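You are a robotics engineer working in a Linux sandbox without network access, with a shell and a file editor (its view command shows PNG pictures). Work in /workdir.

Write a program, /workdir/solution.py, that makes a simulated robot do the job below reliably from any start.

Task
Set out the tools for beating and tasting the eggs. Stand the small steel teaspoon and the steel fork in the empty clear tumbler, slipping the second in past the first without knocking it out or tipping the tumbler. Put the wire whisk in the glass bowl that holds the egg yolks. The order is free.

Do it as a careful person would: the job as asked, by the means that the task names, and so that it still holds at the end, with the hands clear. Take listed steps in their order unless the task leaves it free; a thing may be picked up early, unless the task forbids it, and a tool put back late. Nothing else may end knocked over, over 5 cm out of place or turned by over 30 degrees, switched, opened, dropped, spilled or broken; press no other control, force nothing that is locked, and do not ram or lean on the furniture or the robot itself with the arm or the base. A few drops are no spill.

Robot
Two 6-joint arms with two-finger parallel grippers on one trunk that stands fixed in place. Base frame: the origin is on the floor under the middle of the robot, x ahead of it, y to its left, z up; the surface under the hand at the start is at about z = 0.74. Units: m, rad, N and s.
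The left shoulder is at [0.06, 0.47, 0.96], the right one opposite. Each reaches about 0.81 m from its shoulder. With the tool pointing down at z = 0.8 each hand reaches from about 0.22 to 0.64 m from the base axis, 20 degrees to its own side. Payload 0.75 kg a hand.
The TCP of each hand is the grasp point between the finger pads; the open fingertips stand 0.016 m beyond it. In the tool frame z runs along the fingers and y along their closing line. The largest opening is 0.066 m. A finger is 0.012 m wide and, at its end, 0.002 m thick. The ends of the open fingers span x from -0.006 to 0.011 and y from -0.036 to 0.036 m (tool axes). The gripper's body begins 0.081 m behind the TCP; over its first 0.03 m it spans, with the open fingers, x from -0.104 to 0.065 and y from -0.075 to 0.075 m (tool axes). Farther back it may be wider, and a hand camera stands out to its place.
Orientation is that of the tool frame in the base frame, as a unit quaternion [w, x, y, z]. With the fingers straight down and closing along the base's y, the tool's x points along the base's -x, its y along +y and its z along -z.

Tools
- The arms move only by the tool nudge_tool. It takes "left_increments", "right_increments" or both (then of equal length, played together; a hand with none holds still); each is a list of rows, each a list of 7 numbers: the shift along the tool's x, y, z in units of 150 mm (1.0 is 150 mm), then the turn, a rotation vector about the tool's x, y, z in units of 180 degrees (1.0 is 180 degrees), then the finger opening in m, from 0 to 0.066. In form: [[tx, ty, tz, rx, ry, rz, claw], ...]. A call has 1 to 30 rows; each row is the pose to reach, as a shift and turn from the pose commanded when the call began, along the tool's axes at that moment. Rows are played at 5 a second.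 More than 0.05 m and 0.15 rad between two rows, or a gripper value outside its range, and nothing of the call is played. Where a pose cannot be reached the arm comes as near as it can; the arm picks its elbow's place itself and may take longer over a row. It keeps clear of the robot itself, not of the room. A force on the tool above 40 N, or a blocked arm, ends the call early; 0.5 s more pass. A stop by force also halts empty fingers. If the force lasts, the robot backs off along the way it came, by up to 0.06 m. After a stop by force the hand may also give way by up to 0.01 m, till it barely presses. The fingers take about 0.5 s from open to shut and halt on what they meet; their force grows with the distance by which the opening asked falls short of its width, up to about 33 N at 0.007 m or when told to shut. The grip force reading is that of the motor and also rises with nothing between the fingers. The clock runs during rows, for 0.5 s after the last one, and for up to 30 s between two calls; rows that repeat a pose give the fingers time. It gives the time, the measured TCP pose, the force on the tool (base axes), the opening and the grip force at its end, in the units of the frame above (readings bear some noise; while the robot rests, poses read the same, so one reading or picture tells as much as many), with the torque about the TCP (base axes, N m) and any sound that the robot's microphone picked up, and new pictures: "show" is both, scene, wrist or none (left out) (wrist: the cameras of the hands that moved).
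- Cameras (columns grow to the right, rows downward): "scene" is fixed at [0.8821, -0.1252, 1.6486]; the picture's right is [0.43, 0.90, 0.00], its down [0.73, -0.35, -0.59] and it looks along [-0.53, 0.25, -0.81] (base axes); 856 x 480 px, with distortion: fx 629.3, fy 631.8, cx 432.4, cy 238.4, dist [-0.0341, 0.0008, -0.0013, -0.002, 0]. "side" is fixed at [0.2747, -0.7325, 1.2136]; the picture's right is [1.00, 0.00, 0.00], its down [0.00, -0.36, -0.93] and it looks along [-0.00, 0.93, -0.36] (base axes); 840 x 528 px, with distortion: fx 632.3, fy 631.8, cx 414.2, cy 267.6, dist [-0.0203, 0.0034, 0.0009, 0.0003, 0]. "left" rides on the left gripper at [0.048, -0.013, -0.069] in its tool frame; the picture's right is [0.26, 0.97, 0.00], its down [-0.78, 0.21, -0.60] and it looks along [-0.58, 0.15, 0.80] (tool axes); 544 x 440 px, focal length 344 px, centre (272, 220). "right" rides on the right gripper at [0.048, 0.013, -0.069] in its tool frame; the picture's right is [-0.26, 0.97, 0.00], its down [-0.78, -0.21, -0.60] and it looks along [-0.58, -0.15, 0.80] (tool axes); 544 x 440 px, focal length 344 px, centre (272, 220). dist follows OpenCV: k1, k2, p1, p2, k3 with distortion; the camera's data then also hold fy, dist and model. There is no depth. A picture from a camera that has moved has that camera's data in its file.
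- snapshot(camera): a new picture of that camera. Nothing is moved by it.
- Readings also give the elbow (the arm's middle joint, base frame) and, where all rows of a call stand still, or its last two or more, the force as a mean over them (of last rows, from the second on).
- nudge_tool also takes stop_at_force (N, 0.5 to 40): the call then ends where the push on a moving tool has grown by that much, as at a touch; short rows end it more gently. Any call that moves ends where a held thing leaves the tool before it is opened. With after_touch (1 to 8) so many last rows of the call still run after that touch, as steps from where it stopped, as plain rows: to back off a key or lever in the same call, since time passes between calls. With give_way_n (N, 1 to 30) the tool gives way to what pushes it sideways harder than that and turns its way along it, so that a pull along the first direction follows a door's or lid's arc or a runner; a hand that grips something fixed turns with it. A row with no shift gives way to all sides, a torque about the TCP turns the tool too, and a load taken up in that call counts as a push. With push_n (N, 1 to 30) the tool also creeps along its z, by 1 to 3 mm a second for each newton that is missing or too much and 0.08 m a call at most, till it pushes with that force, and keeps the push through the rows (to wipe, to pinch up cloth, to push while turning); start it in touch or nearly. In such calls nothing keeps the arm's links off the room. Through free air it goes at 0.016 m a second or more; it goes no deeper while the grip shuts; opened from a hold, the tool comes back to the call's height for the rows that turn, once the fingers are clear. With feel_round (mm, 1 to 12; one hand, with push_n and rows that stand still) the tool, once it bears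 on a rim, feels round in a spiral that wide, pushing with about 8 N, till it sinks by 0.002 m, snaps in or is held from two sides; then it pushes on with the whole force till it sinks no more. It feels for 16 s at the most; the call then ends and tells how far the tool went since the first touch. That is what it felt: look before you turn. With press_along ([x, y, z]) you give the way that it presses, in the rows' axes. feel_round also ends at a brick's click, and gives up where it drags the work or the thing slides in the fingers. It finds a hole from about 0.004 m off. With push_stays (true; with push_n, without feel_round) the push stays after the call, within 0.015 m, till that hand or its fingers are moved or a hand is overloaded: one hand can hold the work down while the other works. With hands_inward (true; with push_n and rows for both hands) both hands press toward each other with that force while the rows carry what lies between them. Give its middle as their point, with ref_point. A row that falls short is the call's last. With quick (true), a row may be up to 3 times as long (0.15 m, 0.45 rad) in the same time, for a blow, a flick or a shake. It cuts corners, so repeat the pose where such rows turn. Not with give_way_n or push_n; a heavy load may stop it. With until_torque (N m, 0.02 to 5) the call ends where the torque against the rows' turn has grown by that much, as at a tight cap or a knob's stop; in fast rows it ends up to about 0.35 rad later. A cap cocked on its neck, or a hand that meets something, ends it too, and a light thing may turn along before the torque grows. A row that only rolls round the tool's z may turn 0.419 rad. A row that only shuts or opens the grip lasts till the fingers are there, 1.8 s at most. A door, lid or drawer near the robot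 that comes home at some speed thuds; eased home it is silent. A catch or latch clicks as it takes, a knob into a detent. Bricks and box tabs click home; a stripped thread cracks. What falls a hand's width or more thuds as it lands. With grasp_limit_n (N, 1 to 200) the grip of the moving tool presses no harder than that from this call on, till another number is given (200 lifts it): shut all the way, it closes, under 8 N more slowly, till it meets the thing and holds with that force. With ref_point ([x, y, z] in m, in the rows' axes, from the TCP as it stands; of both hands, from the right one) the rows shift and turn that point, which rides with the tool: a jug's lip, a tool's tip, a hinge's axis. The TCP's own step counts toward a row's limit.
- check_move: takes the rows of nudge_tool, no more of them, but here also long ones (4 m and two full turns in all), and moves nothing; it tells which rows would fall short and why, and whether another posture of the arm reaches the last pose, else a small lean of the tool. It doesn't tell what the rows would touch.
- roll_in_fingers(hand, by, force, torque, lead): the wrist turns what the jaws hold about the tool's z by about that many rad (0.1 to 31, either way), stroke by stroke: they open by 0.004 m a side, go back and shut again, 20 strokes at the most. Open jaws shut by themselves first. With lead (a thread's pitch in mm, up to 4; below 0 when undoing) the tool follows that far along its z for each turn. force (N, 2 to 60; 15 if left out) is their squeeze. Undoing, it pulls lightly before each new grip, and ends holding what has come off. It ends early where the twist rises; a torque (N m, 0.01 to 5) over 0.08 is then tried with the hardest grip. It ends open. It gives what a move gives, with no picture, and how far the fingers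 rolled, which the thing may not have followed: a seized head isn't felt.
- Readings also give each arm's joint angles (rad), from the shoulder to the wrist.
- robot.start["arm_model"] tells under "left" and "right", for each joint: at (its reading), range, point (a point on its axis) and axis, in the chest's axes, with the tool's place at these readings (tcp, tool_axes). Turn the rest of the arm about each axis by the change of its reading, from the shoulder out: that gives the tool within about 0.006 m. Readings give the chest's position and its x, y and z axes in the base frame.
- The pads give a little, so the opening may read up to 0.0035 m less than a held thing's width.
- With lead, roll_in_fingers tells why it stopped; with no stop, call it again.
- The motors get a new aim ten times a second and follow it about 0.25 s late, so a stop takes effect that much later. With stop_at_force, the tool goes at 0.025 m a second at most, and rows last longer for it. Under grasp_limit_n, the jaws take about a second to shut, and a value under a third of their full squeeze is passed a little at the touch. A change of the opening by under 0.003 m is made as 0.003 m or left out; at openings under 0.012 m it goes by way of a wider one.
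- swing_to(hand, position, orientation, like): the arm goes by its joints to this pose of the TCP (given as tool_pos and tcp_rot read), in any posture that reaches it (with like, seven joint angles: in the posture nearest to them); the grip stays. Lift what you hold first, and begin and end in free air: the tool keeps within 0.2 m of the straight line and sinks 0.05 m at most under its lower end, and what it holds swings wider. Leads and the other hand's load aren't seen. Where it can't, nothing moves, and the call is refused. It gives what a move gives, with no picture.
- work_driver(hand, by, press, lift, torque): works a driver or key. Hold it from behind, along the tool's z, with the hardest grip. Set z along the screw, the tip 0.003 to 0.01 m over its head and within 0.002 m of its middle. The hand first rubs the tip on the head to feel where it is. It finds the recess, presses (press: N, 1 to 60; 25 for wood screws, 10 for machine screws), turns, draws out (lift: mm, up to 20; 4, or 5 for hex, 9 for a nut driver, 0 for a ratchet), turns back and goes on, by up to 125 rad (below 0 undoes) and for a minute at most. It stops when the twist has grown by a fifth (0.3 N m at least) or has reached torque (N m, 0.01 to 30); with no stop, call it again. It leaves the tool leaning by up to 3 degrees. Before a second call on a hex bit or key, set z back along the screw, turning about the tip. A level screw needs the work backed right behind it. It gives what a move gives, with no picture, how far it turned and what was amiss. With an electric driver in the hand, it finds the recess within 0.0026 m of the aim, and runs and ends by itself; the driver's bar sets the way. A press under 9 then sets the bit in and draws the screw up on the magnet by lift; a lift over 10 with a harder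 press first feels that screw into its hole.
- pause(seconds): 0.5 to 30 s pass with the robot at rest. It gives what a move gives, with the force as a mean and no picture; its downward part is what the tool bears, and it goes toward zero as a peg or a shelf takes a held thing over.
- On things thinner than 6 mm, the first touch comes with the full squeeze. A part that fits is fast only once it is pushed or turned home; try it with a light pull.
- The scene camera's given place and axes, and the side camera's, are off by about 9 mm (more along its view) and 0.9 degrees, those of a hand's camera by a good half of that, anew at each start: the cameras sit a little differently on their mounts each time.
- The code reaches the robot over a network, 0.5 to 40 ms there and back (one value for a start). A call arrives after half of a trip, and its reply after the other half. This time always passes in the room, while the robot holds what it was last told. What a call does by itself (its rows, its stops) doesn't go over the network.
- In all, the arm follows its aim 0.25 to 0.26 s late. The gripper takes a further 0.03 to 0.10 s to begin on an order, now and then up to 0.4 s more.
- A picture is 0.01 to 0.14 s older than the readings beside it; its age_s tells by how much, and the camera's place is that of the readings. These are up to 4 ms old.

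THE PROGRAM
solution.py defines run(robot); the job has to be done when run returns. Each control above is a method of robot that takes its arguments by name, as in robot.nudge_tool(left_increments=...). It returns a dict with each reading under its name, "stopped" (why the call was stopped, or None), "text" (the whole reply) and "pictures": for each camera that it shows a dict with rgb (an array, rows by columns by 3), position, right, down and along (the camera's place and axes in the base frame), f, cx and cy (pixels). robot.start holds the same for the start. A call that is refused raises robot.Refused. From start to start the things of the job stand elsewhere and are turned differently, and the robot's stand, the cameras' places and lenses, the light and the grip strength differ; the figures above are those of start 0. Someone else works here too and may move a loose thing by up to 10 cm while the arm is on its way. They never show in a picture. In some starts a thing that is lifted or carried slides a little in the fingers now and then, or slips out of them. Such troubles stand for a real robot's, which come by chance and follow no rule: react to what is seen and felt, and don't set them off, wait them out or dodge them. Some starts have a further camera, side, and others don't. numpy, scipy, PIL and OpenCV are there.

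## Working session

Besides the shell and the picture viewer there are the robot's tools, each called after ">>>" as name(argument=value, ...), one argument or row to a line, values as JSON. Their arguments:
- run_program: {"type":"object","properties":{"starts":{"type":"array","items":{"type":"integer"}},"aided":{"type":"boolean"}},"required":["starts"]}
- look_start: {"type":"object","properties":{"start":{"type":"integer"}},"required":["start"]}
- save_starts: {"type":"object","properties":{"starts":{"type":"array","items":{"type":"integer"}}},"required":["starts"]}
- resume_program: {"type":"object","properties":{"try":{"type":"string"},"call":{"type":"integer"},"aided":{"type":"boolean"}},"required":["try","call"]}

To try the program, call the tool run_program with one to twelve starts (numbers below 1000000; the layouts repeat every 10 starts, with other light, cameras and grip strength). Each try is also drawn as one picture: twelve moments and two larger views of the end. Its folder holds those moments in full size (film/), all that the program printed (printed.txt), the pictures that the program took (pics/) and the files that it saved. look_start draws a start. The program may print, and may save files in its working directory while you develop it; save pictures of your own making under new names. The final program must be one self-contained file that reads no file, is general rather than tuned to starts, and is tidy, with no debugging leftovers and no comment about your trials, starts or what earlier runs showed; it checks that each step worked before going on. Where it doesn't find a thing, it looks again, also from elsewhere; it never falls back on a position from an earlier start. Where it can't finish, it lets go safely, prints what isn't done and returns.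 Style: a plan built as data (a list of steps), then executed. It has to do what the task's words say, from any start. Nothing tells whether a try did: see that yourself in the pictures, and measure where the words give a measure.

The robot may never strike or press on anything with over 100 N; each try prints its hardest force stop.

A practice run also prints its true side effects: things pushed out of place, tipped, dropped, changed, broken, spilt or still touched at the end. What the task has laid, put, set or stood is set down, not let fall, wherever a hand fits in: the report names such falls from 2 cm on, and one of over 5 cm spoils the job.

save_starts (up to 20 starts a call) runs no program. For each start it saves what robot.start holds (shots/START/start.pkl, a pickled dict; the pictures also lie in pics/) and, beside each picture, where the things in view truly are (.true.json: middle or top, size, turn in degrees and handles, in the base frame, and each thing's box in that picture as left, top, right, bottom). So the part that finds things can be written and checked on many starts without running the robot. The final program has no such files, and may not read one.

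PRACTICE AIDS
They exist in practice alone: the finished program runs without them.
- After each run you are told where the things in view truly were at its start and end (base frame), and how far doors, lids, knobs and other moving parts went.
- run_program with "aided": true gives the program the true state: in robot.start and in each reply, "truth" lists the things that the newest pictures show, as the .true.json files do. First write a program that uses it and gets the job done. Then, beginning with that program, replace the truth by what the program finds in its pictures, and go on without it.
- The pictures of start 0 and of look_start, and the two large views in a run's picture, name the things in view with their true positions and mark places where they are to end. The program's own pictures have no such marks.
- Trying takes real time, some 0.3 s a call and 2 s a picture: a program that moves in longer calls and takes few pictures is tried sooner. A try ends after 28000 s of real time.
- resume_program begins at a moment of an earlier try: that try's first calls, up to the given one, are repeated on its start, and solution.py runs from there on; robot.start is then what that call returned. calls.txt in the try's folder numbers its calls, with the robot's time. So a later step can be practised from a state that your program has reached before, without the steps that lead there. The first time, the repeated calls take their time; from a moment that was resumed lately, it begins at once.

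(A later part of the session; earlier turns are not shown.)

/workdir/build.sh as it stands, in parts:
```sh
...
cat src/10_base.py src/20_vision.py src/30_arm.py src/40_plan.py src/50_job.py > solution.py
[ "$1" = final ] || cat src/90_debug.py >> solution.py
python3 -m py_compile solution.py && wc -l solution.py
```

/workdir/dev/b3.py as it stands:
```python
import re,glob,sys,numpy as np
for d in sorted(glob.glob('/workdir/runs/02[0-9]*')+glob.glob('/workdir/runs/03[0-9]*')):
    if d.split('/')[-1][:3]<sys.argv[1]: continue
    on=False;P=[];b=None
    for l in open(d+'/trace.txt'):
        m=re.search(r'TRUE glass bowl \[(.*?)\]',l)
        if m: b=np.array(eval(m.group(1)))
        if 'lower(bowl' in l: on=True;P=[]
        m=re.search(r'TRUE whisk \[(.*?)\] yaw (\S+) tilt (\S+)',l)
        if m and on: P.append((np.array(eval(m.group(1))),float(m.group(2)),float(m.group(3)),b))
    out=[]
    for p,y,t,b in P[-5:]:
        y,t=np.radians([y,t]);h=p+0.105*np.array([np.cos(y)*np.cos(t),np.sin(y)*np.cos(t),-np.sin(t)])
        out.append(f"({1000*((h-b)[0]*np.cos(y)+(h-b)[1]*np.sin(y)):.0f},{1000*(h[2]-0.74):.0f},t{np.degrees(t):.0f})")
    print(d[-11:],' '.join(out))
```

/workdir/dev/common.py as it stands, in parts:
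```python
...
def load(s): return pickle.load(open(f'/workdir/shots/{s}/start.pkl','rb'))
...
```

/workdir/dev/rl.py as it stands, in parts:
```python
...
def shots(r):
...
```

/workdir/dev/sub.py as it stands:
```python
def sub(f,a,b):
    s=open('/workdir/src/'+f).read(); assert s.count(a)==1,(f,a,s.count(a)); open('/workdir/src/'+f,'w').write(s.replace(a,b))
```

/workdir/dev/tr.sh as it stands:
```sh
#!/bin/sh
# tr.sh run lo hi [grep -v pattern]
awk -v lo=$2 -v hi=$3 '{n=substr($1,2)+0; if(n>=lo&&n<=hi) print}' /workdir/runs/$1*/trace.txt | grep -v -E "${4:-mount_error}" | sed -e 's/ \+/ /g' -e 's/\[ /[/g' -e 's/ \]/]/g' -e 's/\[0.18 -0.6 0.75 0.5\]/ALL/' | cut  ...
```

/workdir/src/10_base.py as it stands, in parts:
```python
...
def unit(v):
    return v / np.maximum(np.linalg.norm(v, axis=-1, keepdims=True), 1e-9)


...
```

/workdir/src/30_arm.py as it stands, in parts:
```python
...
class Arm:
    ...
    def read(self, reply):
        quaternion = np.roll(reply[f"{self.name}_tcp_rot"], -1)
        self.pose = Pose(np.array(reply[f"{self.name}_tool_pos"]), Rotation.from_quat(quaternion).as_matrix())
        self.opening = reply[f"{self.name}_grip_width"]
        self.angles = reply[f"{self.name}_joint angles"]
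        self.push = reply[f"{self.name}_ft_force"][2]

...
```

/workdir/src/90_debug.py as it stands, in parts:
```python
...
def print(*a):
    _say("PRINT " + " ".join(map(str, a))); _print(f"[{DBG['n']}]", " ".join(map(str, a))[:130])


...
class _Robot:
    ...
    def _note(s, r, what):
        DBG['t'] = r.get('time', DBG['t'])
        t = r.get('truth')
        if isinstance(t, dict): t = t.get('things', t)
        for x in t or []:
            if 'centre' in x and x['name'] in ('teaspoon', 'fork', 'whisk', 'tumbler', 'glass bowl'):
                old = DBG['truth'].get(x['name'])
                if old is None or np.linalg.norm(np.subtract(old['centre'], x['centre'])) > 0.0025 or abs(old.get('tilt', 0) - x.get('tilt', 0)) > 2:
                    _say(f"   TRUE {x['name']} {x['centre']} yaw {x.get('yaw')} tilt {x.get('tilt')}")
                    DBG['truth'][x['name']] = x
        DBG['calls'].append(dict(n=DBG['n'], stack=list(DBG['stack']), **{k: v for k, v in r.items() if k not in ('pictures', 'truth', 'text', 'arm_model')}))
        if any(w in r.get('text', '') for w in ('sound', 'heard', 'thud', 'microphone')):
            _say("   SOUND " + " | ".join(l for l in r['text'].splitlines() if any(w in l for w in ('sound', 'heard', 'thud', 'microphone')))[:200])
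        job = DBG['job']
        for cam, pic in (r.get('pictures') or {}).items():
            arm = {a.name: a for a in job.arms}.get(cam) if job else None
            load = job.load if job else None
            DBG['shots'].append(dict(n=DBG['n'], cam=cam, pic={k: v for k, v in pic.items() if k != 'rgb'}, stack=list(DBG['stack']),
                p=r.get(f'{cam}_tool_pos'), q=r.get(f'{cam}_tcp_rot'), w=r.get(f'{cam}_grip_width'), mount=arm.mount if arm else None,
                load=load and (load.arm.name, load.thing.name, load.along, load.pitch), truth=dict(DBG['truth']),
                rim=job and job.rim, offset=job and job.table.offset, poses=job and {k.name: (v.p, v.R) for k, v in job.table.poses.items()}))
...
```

>>> run_program(
  starts=[40,45,47,50,51,52,54,56,57,59],
  aided=true,
)

```text
start 40: the program ran to its end; ended at 288 s after 191 calls; force stops 0; side effects: none; picture: runs/026_start40/film.png
truly, at the start (base frame, m): teaspoon middle [0.325, 0.049, 0.747], turned 95.0 degrees; tumbler top [0.401, 0.081, 0.752], turned 4.0 degrees; fork middle [0.344, -0.087, 0.751], turned 12.0 degrees; whisk middle [0.36, -0.17, 0.767], turned 0.0 degrees; glass bowl middle [0.583, 0.321, 0.783], turned 0.0 degrees; tumbler middle [0.401, 0.081, 0.786], turned 4.0 degrees; clean paper towel middle [0.378, 0.305, 0.74], its own corners [[0.264, 0.19, 0.74], [0.492, 0.19, 0.74], [0.492, 0.42, 0.74], [0.264, 0.42, 0.74]], 100% lying open; burnt crumb middle [0.256, 0.32, 0.743], turned 95.0 degrees; stained paper towel middle [0.358, 0.338, 0.741], its own corners [[0.233, 0.223, 0.74], [0.483, 0.225, 0.741], [0.482, 0.453, 0.74], [0.23, 0.451, 0.74]], 100% lying open; piece of mozzarella middle [0.573, 0.009, 0.754], turned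 114.0 degrees; basil leaf middle [0.604, -0.009, 0.752], turned 140.0 degrees; piece of mozzarella middle [0.62, -0.041, 0.754], turned 71.0 degrees; egg yolk middle [0.557, 0.31, 0.749]; piece of mozzarella middle [0.594, 0.075, 0.754], turned 167.0 degrees; piece of mozzarella middle [0.634, 0.027, 0.754], turned 160.0 degrees
truly, at the end (base frame, m): teaspoon middle [0.422, 0.101, 0.816], turned -84.0 degrees; tumbler top [0.401, 0.081, 0.752], turned 4.0 degrees; fork middle [0.432, 0.087, 0.83], turned -167.0 degrees; whisk middle [0.54, 0.322, 0.826], turned -1.0 degrees; glass bowl middle [0.591, 0.321, 0.783], turned 1.0 degrees; bacon rasher middle [0.318, 0.6, 0.765]; cast-iron skillet middle [0.36, 0.67, 0.783], turned 73.0 degrees; bacon rasher middle [0.33, 0.557, 0.764]; bacon rasher middle [0.347, 0.636, 0.765]; bacon rasher middle [0.361, 0.675, 0.764]; round wooden board middle [0.345, 0.608, 0.748], turned 20.0 degrees; bacon rasher middle [0.4, 0.575, 0.765]
END calls=191 t=288 cpu=30

start 45: the program ran to its end; ended at 401 s after 270 calls; force stops 0; side effects: none; picture: runs/026_start45/film.png
truly, at the start (base frame, m): teaspoon middle [0.419, -0.021, 0.747], turned 111.0 degrees; tumbler top [0.319, 0.069, 0.752], turned 171.0 degrees; fork middle [0.353, -0.142, 0.751], turned -171.0 degrees; whisk middle [0.36, -0.22, 0.767], turned 0.0 degrees; glass bowl middle [0.583, 0.271, 0.783], turned 0.0 degrees; tumbler middle [0.319, 0.069, 0.786], turned 171.0 degrees; clean paper towel middle [0.378, 0.255, 0.74], its own corners [[0.264, 0.14, 0.74], [0.492, 0.14, 0.74], [0.492, 0.37, 0.74], [0.264, 0.37, 0.74]], 100% lying open; burnt crumb middle [0.256, 0.27, 0.743], turned 95.0 degrees; stained paper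 towel middle [0.358, 0.288, 0.741], its own corners [[0.233, 0.173, 0.74], [0.483, 0.175, 0.741], [0.482, 0.403, 0.74], [0.23, 0.401, 0.74]], 100% lying open; egg yolk middle [0.557, 0.26, 0.749]; piece of mozzarella middle [0.594, 0.025, 0.754], turned 167.0 degrees; piece of mozzarella middle [0.573, -0.041, 0.754], turned 114.0 degrees; egg yolk middle [0.599, 0.272, 0.749]; cling film middle [0.537, 0.461, 0.817], turned -7.0 degrees; basil leaf middle [0.604, -0.059, 0.752], turned 140.0 degrees; piece of mozzarella middle [0.634, -0.023, 0.754], turned 160.0 degrees
truly, at the end (base frame, m): teaspoon middle [0.326, 0.098, 0.816], turned -157.0 degrees; tumbler top [0.319, 0.069, 0.752], turned 171.0 degrees; fork middle [0.304, 0.096, 0.83], turned -63.0 degrees; whisk middle [0.555, 0.301, 0.824], turned -31.0 degrees; glass bowl middle [0.595, 0.265, 0.783], turned -1.0 degrees; cast-iron skillet middle [0.36, 0.62, 0.783], turned 73.0 degrees; bacon rasher middle [0.318, 0.55, 0.765]; bacon rasher middle [0.347, 0.586, 0.765]; bacon rasher middle [0.361, 0.625, 0.764]; bacon rasher middle [0.33, 0.507, 0.764]; round wooden board middle [0.345, 0.558, 0.748], turned 20.0 degrees; bacon rasher middle [0.4, 0.525, 0.765]
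[10] teaspoon: the way into the tumbler is not as expected
[167] whisk: the whisk is no longer there
END calls=270 t=400 cpu=41

start 47: the program ran to its end; ended at 614 s after 367 calls; force stops 0; side effects: none; picture: runs/026_start47/film.png
truly, at the start (base frame, m): teaspoon middle [0.407, -0.016, 0.747], turned -109.0 degrees; tumbler top [0.297, 0.044, 0.752], turned -36.0 degrees; fork middle [0.357, -0.136, 0.751], turned -12.0 degrees; whisk middle [0.36, -0.22, 0.767], turned 0.0 degrees; glass bowl middle [0.583, 0.271, 0.783], turned 0.0 degrees; tumbler middle [0.297, 0.044, 0.786], turned -36.0 degrees; burnt crumb middle [0.256, 0.27, 0.743], turned 95.0 degrees; piece of mozzarella middle [0.573, -0.041, 0.754], turned 114.0 degrees; clean paper towel middle [0.378, 0.255, 0.74], its own corners [[0.264, 0.14, 0.74], [0.492, 0.14, 0.74], [0.492, 0.37, 0.74], [0.264, 0.37, 0.74]], 100% lying open; stained paper towel middle [0.358, 0.288, 0.741], its own corners [[0.233, 0.173, 0.74], [0.483, 0.175, 0.741], [0.482, 0.403, 0.74], [0.23, 0.401, 0.74]], 100% lying open; piece of mozzarella middle [0.62, -0.091, 0.754], turned 71.0 degrees; basil leaf middle [0.604, -0.059, 0.752], turned 140.0 degrees; plain pizza base middle [0.64, -0.33, 0.75], turned 80.0 degrees; pizza pan middle [0.64, -0.33, 0.747], turned 0.0 degrees; piece of mozzarella middle [0.594, 0.025, 0.754], turned 167.0 degrees; piece of mozzarella middle [0.634, -0.023, 0.754], turned 160.0 degrees
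truly, at the end (base frame, m): teaspoon middle [0.315, 0.061, 0.813], turned 169.0 degrees; tumbler top [0.297, 0.044, 0.752], turned -36.0 degrees; fork middle [0.287, 0.073, 0.83], turned -72.0 degrees; whisk middle [0.532, 0.271, 0.826], turned 0.0 degrees; glass bowl middle [0.583, 0.271, 0.783], turned 0.0 degrees; bacon rasher middle [0.318, 0.55, 0.765]; cast-iron skillet middle [0.36, 0.62, 0.783], turned 73.0 degrees; bacon rasher middle [0.347, 0.586, 0.765]; bacon rasher middle [0.361, 0.625, 0.764]; bacon rasher middle [0.33, 0.507, 0.764]; round wooden board middle [0.345, 0.558, 0.748], turned 20.0 degrees; bacon rasher middle [0.4, 0.525, 0.765]
[32] teaspoon: the teaspoon is no longer there
[94] teaspoon: the teaspoon does not lie as expected
[218] fork: the right arm was stopped: stopped in row 1 (right hand): the held thing left the tool; the commanded pose is now the measur
[272] fork: it is not clear what the tumbler holds
END calls=367 t=614 cpu=86

start 50: the program ran to its end; ended at 284 s after 188 calls; force stops 0; side effects: none; picture: runs/026_start50/film.png
truly, at the start (base frame, m): teaspoon middle [0.325, 0.049, 0.747], turned 95.0 degrees; tumbler top [0.401, 0.081, 0.752], turned 4.0 degrees; fork middle [0.344, -0.087, 0.751], turned 12.0 degrees; whisk middle [0.36, -0.17, 0.767], turned 0.0 degrees; glass bowl middle [0.583, 0.321, 0.783], turned 0.0 degrees; tumbler middle [0.401, 0.081, 0.786], turned 4.0 degrees; clean paper towel middle [0.378, 0.305, 0.74], its own corners [[0.264, 0.19, 0.74], [0.492, 0.19, 0.74], [0.492, 0.42, 0.74], [0.264, 0.42, 0.74]], 100% lying open; stained paper towel middle [0.358, 0.338, 0.741], its own corners [[0.233, 0.223, 0.74], [0.483, 0.225, 0.741], [0.482, 0.453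, 0.74], [0.23, 0.451, 0.74]], 100% lying open; burnt crumb middle [0.256, 0.32, 0.743], turned 95.0 degrees; piece of mozzarella middle [0.573, 0.009, 0.754], turned 114.0 degrees; basil leaf middle [0.604, -0.009, 0.752], turned 140.0 degrees; egg yolk middle [0.557, 0.31, 0.749]; piece of mozzarella middle [0.62, -0.041, 0.754], turned 71.0 degrees; cling film middle [0.537, 0.511, 0.817], turned -7.0 degrees; piece of mozzarella middle [0.594, 0.075, 0.754], turned 167.0 degrees; piece of mozzarella middle [0.634, 0.027, 0.754], turned 160.0 degrees
truly, at the end (base frame, m): teaspoon middle [0.408, 0.109, 0.816], turned -154.0 degrees; tumbler top [0.401, 0.081, 0.752], turned 4.0 degrees; fork middle [0.401, 0.112, 0.83], turned -89.0 degrees; whisk middle [0.536, 0.323, 0.826], turned -1.0 degrees; glass bowl middle [0.588, 0.321, 0.783], turned 0.0 degrees; bacon rasher middle [0.318, 0.6, 0.765]; cast-iron skillet middle [0.36, 0.67, 0.783], turned 73.0 degrees; bacon rasher middle [0.33, 0.557, 0.764]; bacon rasher middle [0.347, 0.636, 0.765]; bacon rasher middle [0.361, 0.675, 0.764]; round wooden board middle [0.345, 0.608, 0.748], turned 20.0 degrees; bacon rasher middle [0.4, 0.575, 0.765]
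END calls=188 t=284 cpu=28

start 51: the program ran to its end; ended at 323 s after 209 calls; force stops 0; side effects: none; picture: runs/026_start51/film.png
truly, at the start (base frame, m): teaspoon middle [0.4, -0.1, 0.747], turned 0.0 degrees; tumbler top [0.389, 0.024, 0.752], turned 137.0 degrees; fork middle [0.321, -0.182, 0.751], turned -177.0 degrees; whisk middle [0.396, -0.36, 0.767], turned -100.0 degrees; glass bowl middle [0.583, 0.221, 0.783], turned 0.0 degrees; tumbler middle [0.389, 0.024, 0.786], turned 137.0 degrees; clean paper towel middle [0.378, 0.205, 0.74], its own corners [[0.264, 0.09, 0.74], [0.492, 0.09, 0.74], [0.492, 0.32, 0.74], [0.264, 0.32, 0.74]], 100% lying open; stained paper towel middle [0.358, 0.238, 0.741], its own corners [[0.233, 0.123, 0.74], [0.483, 0.125, 0.741], [0.482, 0.353, 0.74], [0.23, 0.351, 0.74]], 100% lying open; egg yolk middle [0.557, 0.21, 0.749]; piece of mozzarella middle [0.594, -0.025, 0.754], turned 167.0 degrees; egg yolk middle [0.599, 0.222, 0.749]; piece of mozzarella middle [0.573, -0.091, 0.754], turned 114.0 degrees; cling film middle [0.537, 0.411, 0.817], turned -7.0 degrees; piece of mozzarella middle [0.659, -0.009, 0.754], turned 3.0 degrees; basil leaf middle [0.604, -0.109, 0.752], turned 140.0 degrees; piece of mozzarella middle [0.634, -0.073, 0.754], turned 160.0 degrees
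truly, at the end (base frame, m): teaspoon middle [0.416, 0.034, 0.815], turned -108.0 degrees; tumbler top [0.389, 0.024, 0.752], turned 137.0 degrees; fork middle [0.42, 0.016, 0.831], turned 169.0 degrees; whisk middle [0.537, 0.221, 0.827], turned -1.0 degrees; glass bowl middle [0.588, 0.221, 0.783], turned -2.0 degrees; cast-iron skillet middle [0.36, 0.57, 0.783], turned 73.0 degrees; bacon rasher middle [0.318, 0.5, 0.765]; bacon rasher middle [0.347, 0.536, 0.765]; bacon rasher middle [0.361, 0.575, 0.764]; bacon rasher middle [0.33, 0.457, 0.764]; round wooden board middle [0.345, 0.508, 0.748], turned 20.0 degrees; bacon rasher middle [0.4, 0.475, 0.765]
[27] teaspoon: the teaspoon is no longer there
END calls=209 t=323 cpu=38

start 52: the program ran to its end; ended at 764 s after 476 calls; force stops 0; side effects: none; picture: runs/026_start52/film.png
truly, at the start (base frame, m): teaspoon middle [0.3, -0.101, 0.747], turned 103.0 degrees; tumbler top [0.342, 0.064, 0.752], turned -62.0 degrees; fork middle [0.356, -0.217, 0.751], turned 90.0 degrees; whisk middle [0.29, -0.331, 0.767], turned -86.0 degrees; glass bowl middle [0.583, 0.271, 0.783], turned 0.0 degrees; tumbler middle [0.342, 0.064, 0.786], turned -62.0 degrees; burnt crumb middle [0.256, 0.27, 0.743], turned 95.0 degrees; clean paper towel middle [0.378, 0.255, 0.74], its own corners [[0.264, 0.14, 0.74], [0.492, 0.14, 0.74], [0.492, 0.37, 0.74], [0.264, 0.37, 0.74]], 100% lying open; stained paper towel middle [0.358, 0.288, 0.741], its own corners [[0.233, 0.173, 0.74], [0.483, 0.175, 0.741], [0.482, 0.403, 0.74], [0.23, 0.401, 0.74]], 100% lying open; plain pizza base middle [0.64, -0.33, 0.75], turned 80.0 degrees; pizza pan middle [0.64, -0.33, 0.747], turned 0.0 degrees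; piece of mozzarella middle [0.62, -0.091, 0.754], turned 71.0 degrees; piece of mozzarella middle [0.573, -0.041, 0.754], turned 114.0 degrees; basil leaf middle [0.604, -0.059, 0.752], turned 140.0 degrees
truly, at the end (base frame, m): teaspoon middle [0.365, 0.085, 0.82], turned -124.0 degrees; tumbler top [0.342, 0.064, 0.752], turned -62.0 degrees; fork middle [0.324, 0.09, 0.83], turned -57.0 degrees; whisk middle [0.538, 0.292, 0.827], turned -21.0 degrees; glass bowl middle [0.585, 0.27, 0.783], turned 0.0 degrees; cast-iron skillet middle [0.36, 0.62, 0.783], turned 73.0 degrees; bacon rasher middle [0.318, 0.55, 0.765]; bacon rasher middle [0.347, 0.586, 0.765]; bacon rasher middle [0.361, 0.625, 0.764]; bacon rasher middle [0.33, 0.507, 0.764]; round wooden board middle [0.345, 0.558, 0.748], turned 20.0 degrees; bacon rasher middle [0.4, 0.525, 0.765]
[69] teaspoon: the teaspoon is not in the right hand
[102] teaspoon: the right arm was stopped: stopped in row 4 (right hand): the held thing left the tool; the commanded pose is now the me
[135] teaspoon: the right arm was stopped: stopped in row 9 (right hand): the held thing left the tool; the commanded pose is now the me
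[235] fork: it is not clear what the tumbler holds
[309] whisk: the whisk is not between the fingers
[383] whisk: the left arm was stopped: stopped in row 5 (left hand): the held thing left the tool; the commanded pose is now the measure
[422] whisk: the whisk is not in the left hand
END calls=476 t=764 cpu=92

start 54: the program ran to its end; ended at 516 s after 317 calls; force stops 0; side effects: none; picture: runs/026_start54/film.png
truly, at the start (base frame, m): teaspoon middle [0.295, -0.004, 0.747], turned -136.0 degrees; tumbler top [0.41, 0.031, 0.752], turned 86.0 degrees; fork middle [0.319, -0.126, 0.751], turned 13.0 degrees; whisk middle [0.32, -0.31, 0.766], turned -19.0 degrees; glass bowl middle [0.583, 0.271, 0.783], turned 0.0 degrees; tumbler middle [0.41, 0.031, 0.786], turned 86.0 degrees; clean paper towel middle [0.378, 0.255, 0.74], its own corners [[0.264, 0.14, 0.74], [0.492, 0.14, 0.74], [0.492, 0.37, 0.74], [0.264, 0.37, 0.74]], 100% lying open; stained paper towel middle [0.358, 0.288, 0.741], its own corners [[0.233, 0.173, 0.74], [0.483, 0.175, 0.741], [0.482, 0.403, 0.74], [0.23, 0.401, 0.74]], 100% lying open; piece of mozzarella middle [0.573, -0.041, 0.754], turned 114.0 degrees; egg yolk middle [0.557, 0.26, 0.749]; piece of mozzarella middle [0.594, 0.025, 0.754], turned 167.0 degrees; basil leaf middle [0.604, -0.059, 0.752], turned 140.0 degrees; piece of mozzarella middle [0.62, -0.091, 0.754], turned 71.0 degrees; egg yolk middle [0.599, 0.272, 0.749]; piece of mozzarella middle [0.634, -0.023, 0.754], turned 160.0 degrees; cling film middle [0.537, 0.461, 0.817], turned -7.0 degrees
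truly, at the end (base frame, m): teaspoon middle [0.432, 0.042, 0.813], turned 154.0 degrees; tumbler top [0.41, 0.031, 0.752], turned 86.0 degrees; fork middle [0.414, 0.062, 0.83], turned -99.0 degrees; whisk middle [0.53, 0.271, 0.826], turned 0.0 degrees; glass bowl middle [0.583, 0.271, 0.783], turned 0.0 degrees; bacon rasher middle [0.318, 0.55, 0.765]; cast-iron skillet middle [0.36, 0.62, 0.783], turned 73.0 degrees; bacon rasher middle [0.347, 0.586, 0.765]; bacon rasher middle [0.361, 0.625, 0.764]; bacon rasher middle [0.33, 0.507, 0.764]; round wooden board middle [0.345, 0.558, 0.748], turned 20.0 degrees; bacon rasher middle [0.4, 0.525, 0.765]
[196] fork: it is not clear what the tumbler holds
END calls=317 t=516 cpu=78

start 56: the program ran to its end; ended at 445 s after 289 calls; force stops 0; side effects: none; picture: runs/026_start56/film.png
truly, at the start (base frame, m): teaspoon middle [0.357, -0.058, 0.747], turned -160.0 degrees; tumbler top [0.366, 0.078, 0.752], turned -123.0 degrees; fork middle [0.39, -0.12, 0.751], turned 0.0 degrees; whisk middle [0.36, -0.22, 0.767], turned 0.0 degrees; glass bowl middle [0.583, 0.271, 0.783], turned 0.0 degrees; tumbler middle [0.366, 0.078, 0.786], turned -123.0 degrees; clean paper towel middle [0.378, 0.255, 0.74], its own corners [[0.264, 0.14, 0.74], [0.492, 0.14, 0.74], [0.492, 0.37, 0.74], [0.264, 0.37, 0.74]], 100% lying open; stained paper towel middle [0.358, 0.288, 0.741], its own corners [[0.233, 0.173, 0.74], [0.483, 0.175, 0.741], [0.482, 0.403, 0.74], [0.23, 0.401, 0.74]], 100% lying open; egg yolk middle [0.557, 0.26, 0.749]; piece of mozzarella middle [0.594, 0.025, 0.754], turned 167.0 degrees; piece of mozzarella middle [0.573, -0.041, 0.754], turned 114.0 degrees; egg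 yolk middle [0.599, 0.272, 0.749]; basil leaf middle [0.604, -0.059, 0.752], turned 140.0 degrees; cling film middle [0.537, 0.461, 0.817], turned -7.0 degrees; piece of mozzarella middle [0.634, -0.023, 0.754], turned 160.0 degrees; piece of mozzarella middle [0.659, 0.041, 0.754], turned 3.0 degrees
truly, at the end (base frame, m): teaspoon middle [0.384, 0.088, 0.81], turned 165.0 degrees; tumbler top [0.366, 0.078, 0.752], turned -123.0 degrees; fork middle [0.364, 0.09, 0.842], turned -87.0 degrees; whisk middle [0.532, 0.268, 0.827], turned 1.0 degrees; glass bowl middle [0.583, 0.271, 0.783], turned 0.0 degrees; bacon rasher middle [0.318, 0.55, 0.765]; cast-iron skillet middle [0.36, 0.62, 0.783], turned 73.0 degrees; bacon rasher middle [0.347, 0.586, 0.765]; bacon rasher middle [0.361, 0.625, 0.764]; bacon rasher middle [0.33, 0.507, 0.764]; round wooden board middle [0.345, 0.558, 0.748], turned 20.0 degrees; bacon rasher middle [0.4, 0.525, 0.765]
[30] teaspoon: the right arm was stopped: stopped in row 5 (right hand): the held thing left the tool; the commanded pose is now the me
[169] fork: it is not clear what the tumbler holds
[266] whisk: it is not clear what the bowl of yolks holds
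END calls=289 t=445 cpu=65

start 57: the program ran to its end; ended at 422 s after 285 calls; force stops 0; side effects: none; picture: runs/026_start57/film.png
truly, at the start (base frame, m): teaspoon middle [0.407, -0.016, 0.747], turned -109.0 degrees; tumbler top [0.297, 0.044, 0.752], turned -36.0 degrees; fork middle [0.357, -0.136, 0.751], turned -12.0 degrees; whisk middle [0.36, -0.22, 0.767], turned 0.0 degrees; glass bowl middle [0.583, 0.271, 0.783], turned 0.0 degrees; tumbler middle [0.297, 0.044, 0.786], turned -36.0 degrees; clean paper towel middle [0.378, 0.255, 0.74], its own corners [[0.264, 0.14, 0.74], [0.492, 0.14, 0.74], [0.492, 0.37, 0.74], [0.264, 0.37, 0.74]], 100% lying open; burnt crumb middle [0.256, 0.27, 0.743], turned 95.0 degrees; stained paper towel middle [0.358, 0.288, 0.741], its own corners [[0.233, 0.173, 0.74], [0.483, 0.175, 0.741], [0.482, 0.403, 0.74], [0.23, 0.401, 0.74]], 100% lying open; piece of mozzarella middle [0.573, -0.041, 0.754], turned 114.0 degrees; basil leaf middle [0.604, -0.059, 0.752], turned 140.0 degrees; piece of mozzarella middle [0.62, -0.091, 0.754], turned 71.0 degrees; egg yolk middle [0.557, 0.26, 0.749]; piece of mozzarella middle [0.594, 0.025, 0.754], turned 167.0 degrees; piece of mozzarella middle [0.634, -0.023, 0.754], turned 160.0 degrees; margherita pizza middle [0.64, -0.025, 0.75], turned 40.0 degrees
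truly, at the end (base frame, m): teaspoon middle [0.318, 0.058, 0.813], turned 163.0 degrees; tumbler top [0.297, 0.044, 0.752], turned -36.0 degrees; fork middle [0.282, 0.073, 0.831], turned -71.0 degrees; whisk middle [0.53, 0.275, 0.827], turned -11.0 degrees; glass bowl middle [0.583, 0.271, 0.783], turned 0.0 degrees; bacon rasher middle [0.318, 0.55, 0.765]; cast-iron skillet middle [0.36, 0.62, 0.783], turned 73.0 degrees; bacon rasher middle [0.347, 0.586, 0.765]; bacon rasher middle [0.361, 0.625, 0.764]; bacon rasher middle [0.33, 0.507, 0.764]; round wooden board middle [0.345, 0.558, 0.748], turned 20.0 degrees; bacon rasher middle [0.4, 0.525, 0.765]
[20] teaspoon: the teaspoon is no longer there
[187] whisk: the right arm was stopped: stopped in row 5 (right hand): the held thing left the tool; the commanded pose is now the measu
[280] whisk: it is not clear what the bowl of yolks holds
END calls=285 t=422 cpu=47

start 59: the program ran to its end; ended at 384 s after 250 calls; force stops 0; side effects: none; picture: runs/026_start59/film.png
truly, at the start (base frame, m): teaspoon middle [0.277, 0.008, 0.747], turned 160.0 degrees; tumbler top [0.42, 0.05, 0.752], turned 0.0 degrees; fork middle [0.441, -0.133, 0.751], turned -88.0 degrees; whisk middle [0.306, -0.319, 0.767], turned -84.0 degrees; glass bowl middle [0.583, 0.271, 0.783], turned 0.0 degrees; tumbler middle [0.42, 0.05, 0.786], turned 0.0 degrees; clean paper towel middle [0.378, 0.255, 0.74], its own corners [[0.264, 0.14, 0.74], [0.492, 0.14, 0.74], [0.492, 0.37, 0.74], [0.264, 0.37, 0.74]], 100% lying open; stained paper towel middle [0.358, 0.288, 0.741], its own corners [[0.233, 0.173, 0.74], [0.483, 0.175, 0.741], [0.482, 0.403, 0.74], [0.23, 0.401, 0.74]], 100% lying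 open; egg yolk middle [0.557, 0.26, 0.749]; piece of mozzarella middle [0.594, 0.025, 0.754], turned 167.0 degrees; piece of mozzarella middle [0.573, -0.041, 0.754], turned 114.0 degrees; egg yolk middle [0.599, 0.272, 0.749]; piece of mozzarella middle [0.62, -0.091, 0.754], turned 71.0 degrees; basil leaf middle [0.604, -0.059, 0.752], turned 140.0 degrees; cling film middle [0.537, 0.461, 0.817], turned -7.0 degrees; plain pizza base middle [0.64, -0.33, 0.75], turned 80.0 degrees
truly, at the end (base frame, m): teaspoon middle [0.44, 0.036, 0.813], turned -161.0 degrees; tumbler top [0.42, 0.05, 0.752], turned 0.0 degrees; fork middle [0.421, 0.019, 0.83], turned 92.0 degrees; whisk middle [0.529, 0.267, 0.826], turned -3.0 degrees; glass bowl middle [0.583, 0.271, 0.783], turned 0.0 degrees; bacon rasher middle [0.318, 0.55, 0.765]; cast-iron skillet middle [0.36, 0.62, 0.783], turned 73.0 degrees; bacon rasher middle [0.347, 0.586, 0.765]; bacon rasher middle [0.361, 0.625, 0.764]; bacon rasher middle [0.33, 0.507, 0.764]; round wooden board middle [0.345, 0.558, 0.748], turned 20.0 degrees; bacon rasher middle [0.4, 0.525, 0.765]
[150] fork: it is not clear what the tumbler holds
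END calls=250 t=384 cpu=52
```

```bash
cd /workdir; export OMP_NUM_THREADS=1; python3 dev/an.py 026 | cut -c1-220 | head -70; python3 dev/b3.py 026 | cut -c1-200 | tail -12
```

```text
/026_start40 picks 4 looks 2 whisk -51 z0.826 t26 | 186:lower/wh gla 8mm t0
/026_start45 picks 6 looks 2 whisk -53 z0.824 t49 | 265:lower/wh gla 13mm t0
/026_start47 picks 9 looks 14 whisk -51 z0.826 t22 | 
/026_start50 picks 4 looks 2 whisk -51 z0.826 t30 | 183:lower/wh gla 4mm t0
/026_start51 picks 5 looks 3 whisk -51 z0.827 t22 | 204:lower/wh gla 5mm t0
/026_start52 picks 11 looks 16 whisk -50 z0.827 t23 | 135:SOUND
/026_start54 picks 6 looks 23 whisk -53 z0.826 t24 | 
/026_start56 picks 6 looks 13 whisk -51 z0.827 t24 | 
/026_start57 picks 7 looks 4 whisk -53 z0.827 t23 | 
/026_start59 picks 5 looks 8 whisk -54 z0.826 t24 | 
026_start40 (29,81,t27) (26,52,t31) (30,30,t32) (54,47,t26) (43,40,t26)
026_start45 (2,20,t49) (7,4,t49) (21,9,t46) (36,14,t45) (16,5,t49)
026_start47 (22,86,t25) (25,69,t25) (29,49,t26) (45,46,t24) (46,47,t22)
026_start50 (29,92,t25) (29,73,t26) (34,50,t27) (51,50,t26) (40,33,t30)
026_start51 (29,82,t28) (29,65,t29) (34,45,t29) (52,51,t25) (46,48,t22)
026_start52 (24,91,t25) (26,70,t25) (30,50,t26) (47,48,t24) (47,46,t23)
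026_start54 (17,87,t26) (18,71,t26) (23,52,t26) (39,43,t26) (43,43,t24)
026_start56 (18,95,t24) (20,76,t25) (27,59,t25) (43,54,t25) (45,44,t24)
026_start57 (18,85,t27) (20,69,t27) (25,50,t28) (41,45,t27) (44,46,t23)
026_start59 (17,88,t23) (21,73,t23) (23,51,t24) (41,47,t23) (42,43,t24)
```

```bash
cd /workdir; cat dev/b3.py; cat dev/b5.py; sh dev/tr.sh 026_start45 225 270 'refit|mount' | cut -c1-190 | head -70
```

```text
import re,glob,sys,numpy as np
for d in sorted(glob.glob('/workdir/runs/02[0-9]*')+glob.glob('/workdir/runs/03[0-9]*')):
    if d.split('/')[-1][:3]<sys.argv[1]: continue
    on=False;P=[];b=None
    for l in open(d+'/trace.txt'):
        m=re.search(r'TRUE glass bowl \[(.*?)\]',l)
        if m: b=np.array(eval(m.group(1)))
        if 'lower(bowl' in l: on=True;P=[]
        m=re.search(r'TRUE whisk \[(.*?)\] yaw (\S+) tilt (\S+)',l)
        if m and on: P.append((np.array(eval(m.group(1))),float(m.group(2)),float(m.group(3)),b))
    out=[]
    for p,y,t,b in P[-5:]:
        y,t=np.radians([y,t]);h=p+0.105*np.array([np.cos(y)*np.cos(t),np.sin(y)*np.cos(t),-np.sin(t)])
        out.append(f"({1000*((h-b)[0]*np.cos(y)+(h-b)[1]*np.sin(y)):.0f},{1000*(h[2]-0.74):.0f},t{np.degrees(t):.0f})")
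    print(d[-11:],' '.join(out))
exec(open('/workdir/dev/rl.py').read())
D=pickle.load(open('/workdir/data/bowl_views.pkl','rb'))
D=sorted([d for d in D if d[1]['truth']['whisk']['tilt']<60],key=lambda d:d[1]['truth']['whisk']['tilt'])
ims=[];L=[];E=[]
for k,(a,s,low) in enumerate(D):
    views=[view(a),view(s)];v=views[1];g=Grip(None,WHISK,s['load'][2],s['load'][3]);W=v.tool@g.tool().inverse()
    F=find_held(views,WHISK,W)
    sl=lambda P:-np.degrees(np.arcsin(P.R[2,0]))
    t=s['truth']['whisk']['tilt'];E.append((t,sl(W),sl(F)))
    light = [blur(np.exp(view.grey - np.percentile(view.grey, 92)), 1) for view in views]
    first, last = (np.array(np.gradient(image)) for image in light)
    agree = (first * last).sum(0) - 0.5 * ((first - last) ** 2).sum(0)
    edges = np.clip(np.sqrt(np.maximum(agree, 0)) / 0.012 - 0.3, 0, 1)
    im=np.uint8(np.dstack([(1-past_the_fingers(views))*110,edges*255,edges*255]))
    draw(v,WHISK,F,(0,0,255),im);ims.append(im[200:440,110:330].copy());L.append(f"t{t:.0f} m{sl(W):.0f} f{sl(F):.0f}")
E=np.array(E);print((E[:,1]-E[:,0]).std(),(E[:,1]-E[:,0]).mean(),(E[:,2]-E[:,0]).std(),(E[:,2]-E[:,0]).mean())
tile('m1',ims,8,0.85,L)
[225 346s] left.steer p=[0.441 0.375 1.009] lag=[-1. 3. 9.] w=0.066 F=[1.9, -1.2, 6.4] err [0.894 -1.987 5.68] 0.7deg
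[226 347s] find_vessel(bowl of yolks, [0.486 0.224 0.646 0.384]) -> ([0.574 0.279 0.818], 0.798) [0.2s]
[226 347s] shows_yolks([0.574 0.279 0.818]) -> True [0.0s]
[226 347s] align bowl of yolks None offset [-31. -11. 0.]
[226 347s] grasp(G(left whisk s=0.240 a=32 r=0 k=0))
[226 347s] travel(left, <[0.464 0.04 0.866] yaw60 sl-32>)
[228 351s] identify((whisk), [0.218 -0.27 0.558 0.07]) -> {whisk:(0.715, <[0.384 -0.032 0.74] yaw-123 sl0>)} [0.7s]
[228 351s] align whisk None offset [-31. -11. 0.]
[228 351s] travel(left, <[0.47 0.102 0.866] yaw57 sl-32>)
[230 353s] left.steer p=[0.464 0.101 0.839] lag=[-3. 4. -14.] w=0.066 F=[20.2, -10.5, -3.0] err [0.255 3.39 4.689] 0.3deg
[231 354s] left.steer p=[0.464 0.091 0.834] lag=[-1. 3. 0.] w=0.066 F=[8.4, -5.4, 3.6] err [2.11 -0.421 13.678] 1.6deg
[232 355s] left.steer p=[0.46 0.085 0.813] lag=[-1. 3. 6.] w=0.066 F=[3.5, -0.9, 5.7] err [0.265 -0.131 5.767] 0.7deg
[234 357s] left.steer p=[0.451 0.079 0.796] lag=[-3. 3. 4.] w=0.0449 F=[-8.0, 6.5, 4.0] err [-1.121 -0.655 -1.146] 0.6deg
[235 358s] left.steer p=[0.447 0.074 0.784] lag=[0. 3. 6.] w=0.0449 F=[4.8, -2.9, 5.3] err [2.859 0.689 2.408] 0.5deg
[236 359s] left.steer p=[0.437 0.067 0.767] lag=[-0. 2. 6.] w=0.0449 F=[0.8, -0.9, 3.9] err [-0.262 -0.966 0.063] 0.2deg
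[238 361s] left.steer p=[0.427 0.057 0.76] lag=[-2. 4. -0.] w=0.0449 F=[2.4, -1.0, 1.8] err [-1.768 1.503 -6.] 0.3deg
[247 367s] left.touch_down p=[0.428 0.056 0.749] lag=[-2. 3. 4.] w=0.0445 F=[-3.6, 5.2, 6.7] (0.756, 0.016)
[248 368s] held_at(G(left whisk s=0.240 a=32 r=0 k=0), <[0.366 -0.041 0.725] yaw-125 sl) -> G(left whisk s=0.247 a=32 r=0 k=0) [0.0s]
[249 370s] TRUE whisk [0.381, -0.061, 0.765] yaw -120.0 tilt 35
[249 370s] left.set_fingers p=[0.428 0.056 0.749] lag=[-2. 3. 4.] w=0.0194 F=[2.8, -0.9, 3.7] (0.000, 0.000)
[250 371s] TRUE whisk [0.373, -0.058, 0.807] yaw -120.0 tilt 38
[250 371s] bring(bowl of yolks)
[250 371s] travel(left, <[0.425 0.365 1.003] yaw150 sl-7>)
[251 376s] TRUE whisk [0.533, 0.309, 0.958] yaw -31.0 tilt 47
[253 378s] TRUE whisk [0.537, 0.313, 0.926] yaw -29.0 tilt 45
[253 378s] left.steer p=[0.425 0.365 0.968] lag=[-1. 0. 9.] w=0.0194 F=[0.7, -1.1, 6.3] err [-0.562 0.543 9.306] 1.0deg
[255 379s] find_vessel(tumbler, ALL) -> ([0.302 0.05 0.85], 0.875) [0.3s]
[255 379s] find_vessel(bowl of yolks, ALL) -> ([0.563 0.243 0.849], 0.731) [0.3s]
[255 379s] held_at(G(left whisk s=0.247 a=32 r=0 k=0), <[0.517 0.316 0.917] yaw-28 sl-17>) -> G(left whisk s=0.247 a=25 r=0 k=0) [0.0s]
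[256 381s] TRUE whisk [0.53, 0.314, 0.895] yaw -30.0 tilt 49
[256 381s] left.steer p=[0.425 0.365 0.954] lag=[-3. 1. 5.] w=0.0194 F=[-12.6, 4.5, -5.4] err [-1.397 1.099 -3.656] 0.2deg
[256 381s] lower(bowl of yolks)
[258 383s] TRUE whisk [0.534, 0.313, 0.884] yaw -30.0 tilt 49
[258 383s] left.steer p=[0.429 0.363 0.942] lag=[-0. 1. 9.] w=0.0194 F=[2.7, 1.1, 5.9] err [2.802 -0.701 4.144] 0.3deg
[259 384s] TRUE whisk [0.531, 0.314, 0.859] yaw -30.0 tilt 49
[259 384s] left.steer p=[0.426 0.364 0.918] lag=[-0. 0. 8.] w=0.0194 F=[1.9, -0.7, 5.3] err [-0.285 -0.35 -0.156] 0.4deg
[261 385s] find_vessel(tumbler, ALL) -> ([0.302 0.05 0.849], 0.875) [0.3s]
[261 385s] find_vessel(bowl of yolks, ALL) -> ([0.564 0.243 0.85], 0.738) [0.3s]
[262 387s] TRUE whisk [0.532, 0.316, 0.839] yaw -29.0 tilt 49
[262 387s] left.steer p=[0.427 0.364 0.899] lag=[-1. 2. 8.] w=0.0194 F=[2.4, 0.4, 6.4] err [-0.807 0.782 0.344] 0.2deg
[263 388s] TRUE whisk [0.536, 0.314, 0.823] yaw -29.0 tilt 49
[263 388s] left.steer p=[0.43 0.361 0.883] lag=[-1. 1. 8.] w=0.0194 F=[-0.2, 0.4, 5.7] err [-0.15 -0.477 -0.406] 0.3deg
[264 389s] TRUE whisk [0.544, 0.308, 0.825] yaw -30.0 tilt 46
[264 389s] left.steer p=[0.434 0.36 0.868] lag=[-5. 4. 7.] w=0.0194 F=[-14.7, 4.9, 4.1] err [-3.903 2.442 -1.156] 0.5deg
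[265 390s] TRUE whisk [0.556, 0.301, 0.828] yaw -31.0 tilt 45
[265 390s] TRUE glass bowl [0.595, 0.265, 0.783] yaw -1.0 tilt 0
[265 390s] left.steer p=[0.447 0.352 0.858] lag=[-6. 4. 5.] w=0.0197 F=[-15.1, 5.8, 2.4] err [-0.947 0.599 -1.356] 0.6deg
[265 390s] release(bowl of yolks)
[266 391s] TRUE whisk [0.555, 0.302, 0.824] yaw -31.0 tilt 49
[266 391s] left.set_fingers p=[0.449 0.35 0.858] lag=[-4. 2. 5.] w=0.0445 F=[-10.3, 2.7, 2.9] (0.045)
[267 394s] left.steer p=[0.451 0.349 0.982] lag=[-2. 1. -11.] w=0.0445 F=[0.2, -1.2, -8.5] err [2.121 -0.723 -15.7] 1.5deg
[268 395s] left.set_fingers p=[0.451 0.349 0.983] lag=[-2. 1. -10.] w=0.0656 F=[3.7, -3.1, -6.3] (0.066)
[269 396s] find_vessel(bowl of yolks, [0.534 0.239 0.614 0.319]) -> ([0.609 0.272 0.811], 0.689) [0.2s]
[269 396s] find_leaning(whisk, bowl of yolks, [0.609 0.272 0.811], -0.524) -> (0.848, <[0.562 0.317 0.801] yaw-29 sl-26>) [0.3s]
[269 396s] travel(left, <[0.16 0.62 1.08] yaw-120 sl-0>)
```

```bash
cd /workdir; export OMP_NUM_THREADS=1; python3 - <<'E'
exec(open('/workdir/dev/rl.py').read())
S=shots('026_start45')
for s in S:
    if 'bring' in s['stack'] and s['load'][1]=='whisk' and s['cam']=='left': print(s['n'],s['truth']['whisk'],s['truth']['glass bowl'])
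import json
t=json.load(open(glob.glob('/workdir/shots/5/pics/*scene.true.json')[0]))
t=t.get('things',t) if isinstance(t,dict) else t
for x in t:
    if 'yolk' in x['name'] or 'white' in x['name']: print(x)
E
```

```text
252 {'name': 'whisk', 'centre': [0.533, 0.309, 0.958], 'size': [0.289, 0.056, 0.053], 'yaw': -31.0, 'tilt': 47, 'foot_top_z': [0.866, 1.049], 'handles': [[0.462, 0.34, 0.981]]} {'name': 'glass bowl', 'centre': [0.583, 0.271, 0.783], 'size': [0.208, 0.205, 0.085], 'yaw': 0.0, 'tilt': 0, 'foot_top_z': [0.74, 0.825]}
254 {'name': 'whisk', 'centre': [0.537, 0.313, 0.926], 'size': [0.289, 0.056, 0.053], 'yaw': -29.0, 'tilt': 45, 'foot_top_z': [0.84, 1.012], 'handles': [[0.465, 0.343, 0.946]]} {'name': 'glass bowl', 'centre': [0.583, 0.271, 0.783], 'size': [0.208, 0.205, 0.085], 'yaw': 0.0, 'tilt': 0, 'foot_top_z': [0.74, 0.825]}
{'name': 'egg yolk', 'centre': [0.557, 0.26, 0.749], 'corners': [[0.569, 0.282, 0.746], [0.536, 0.272, 0.746], [0.549, 0.237, 0.748], [0.577, 0.247, 0.747]], 'top_z': 0.756, 'box': [572, 278, 599, 301]}
{'name': 'egg yolk', 'centre': [0.599, 0.272, 0.749], 'corners': [[0.599, 0.296, 0.747], [0.578, 0.274, 0.747], [0.603, 0.247, 0.748], [0.621, 0.269, 0.748]], 'top_z': 0.755, 'box': [596, 290, 621, 312]}
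```

```bash
cd /workdir; python3 - <<'E'
exec(open('/workdir/dev/sub.py').read())
sub('90_debug.py',"tilt {x.get('tilt')}\")","tilt {x.get('tilt')}\" + (f\" slope {np.degrees(np.arcsin(unit(np.subtract(x['handles'][0], x['centre']))[2])):.0f}\" if x.get('handles') else ''))")
E
for r in 47 52 54 56 59; do echo == $r; grep -E "find_leaning|PRINT" runs/026_start$r/trace.txt | sed -E 's/\[([0-9]+) [0-9]+s\] */\1 /; s/find_leaning\(([a-z]{4})[a-z]*, .*-> \(([0-9.-]+), .*(yaw-?[0-9]+).*/\1 \2 \3/; s/PRINT (.{40}).*/\n\1\n/' | tr '\n' ';' | cut -c1-1500; echo; done
```

```text
== 47
32 ;teaspoon: the teaspoon is no longer ther;;94 ;teaspoon: the teaspoon does not lie as e;;187 teas 0.908 yaw170;193 teas 0.753 yaw157;218 ;fork: the right arm was stopped: stopped;;224 teas 0.350 yaw165;227 teas 0.837 yaw175;231 teas 0.754 yaw155;272 fork 0.714 yaw-86;272 teas 0.571 yaw149;272 ;fork: it is not clear what the tumbler h;;276 fork 0.634 yaw-68;276 teas 0.849 yaw171;278 fork 0.873 yaw-92;278 teas 0.534 yaw-174;366 whis 0.710 yaw9;

== 52
69 ;teaspoon: the teaspoon is not in the rig;;102 ;teaspoon: the right arm was stopped: sto;;135 ;teaspoon: the right arm was stopped: sto;;188 teas 0.758 yaw-134;194 teas 0.491 yaw-128;235 fork 0.739 yaw-57;235 teas 0.564 yaw-151;235 ;fork: it is not clear what the tumbler h;;240 fork 0.723 yaw-39;240 teas 0.646 yaw-19;309 ;whisk: the whisk is not between the fing;;383 ;whisk: the left arm was stopped: stopped;;422 ;whisk: the whisk is not in the left hand;;475 whis 0.818 yaw-26;

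== 54
110 teas 0.802 yaw168;155 teas 0.829 yaw154;196 fork 0.788 yaw-99;196 teas 0.394 yaw71;196 ;fork: it is not clear what the tumbler h;;200 fork 0.707 yaw-88;200 teas 0.739 yaw144;204 fork 0.770 yaw-102;204 teas 0.444 yaw132;209 fork 0.619 yaw-108;209 teas 0.583 yaw152;316 whis 0.751 yaw3;

== 56
30 ;teaspoon: the right arm was stopped: sto;;121 teas 0.820 yaw176;127 teas 0.828 yaw172;169 fork 0.595 yaw-104;169 teas 0.744 yaw165;169 ;fork: it is not clear what the tumbler h;;176 fork 0.577 yaw-93;176 teas 0.552 yaw171;178 fork 0.670 yaw-84;178 teas 0.421 yaw169;266 whis 0.660 yaw2;266 ;whisk: it is not clear what the bowl of ;;270 fork 0.361 yaw-68;270 teas 0.409 yaw170;270 whis 0.674 yaw2;273 fork 0.667 yaw-90;273 teas 0.399 yaw161;277 fork 0.680 yaw-90;277 teas 0.482 yaw165;288 whis 0.860 yaw-10;

== 59
59 teas 0.849 yaw-160;109 teas 0.840 yaw-150;150 fork 0.914 yaw98;150 teas 0.197 yaw95;150 ;fork: it is not clear what the tumbler h;;157 fork 0.547 yaw92;157 teas 0.541 yaw-154;159 fork 0.640 yaw115;159 teas 0.583 yaw-159;161 fork 0.751 yaw88;161 teas 0.437 yaw-162;249 whis 0.831 yaw3;
```

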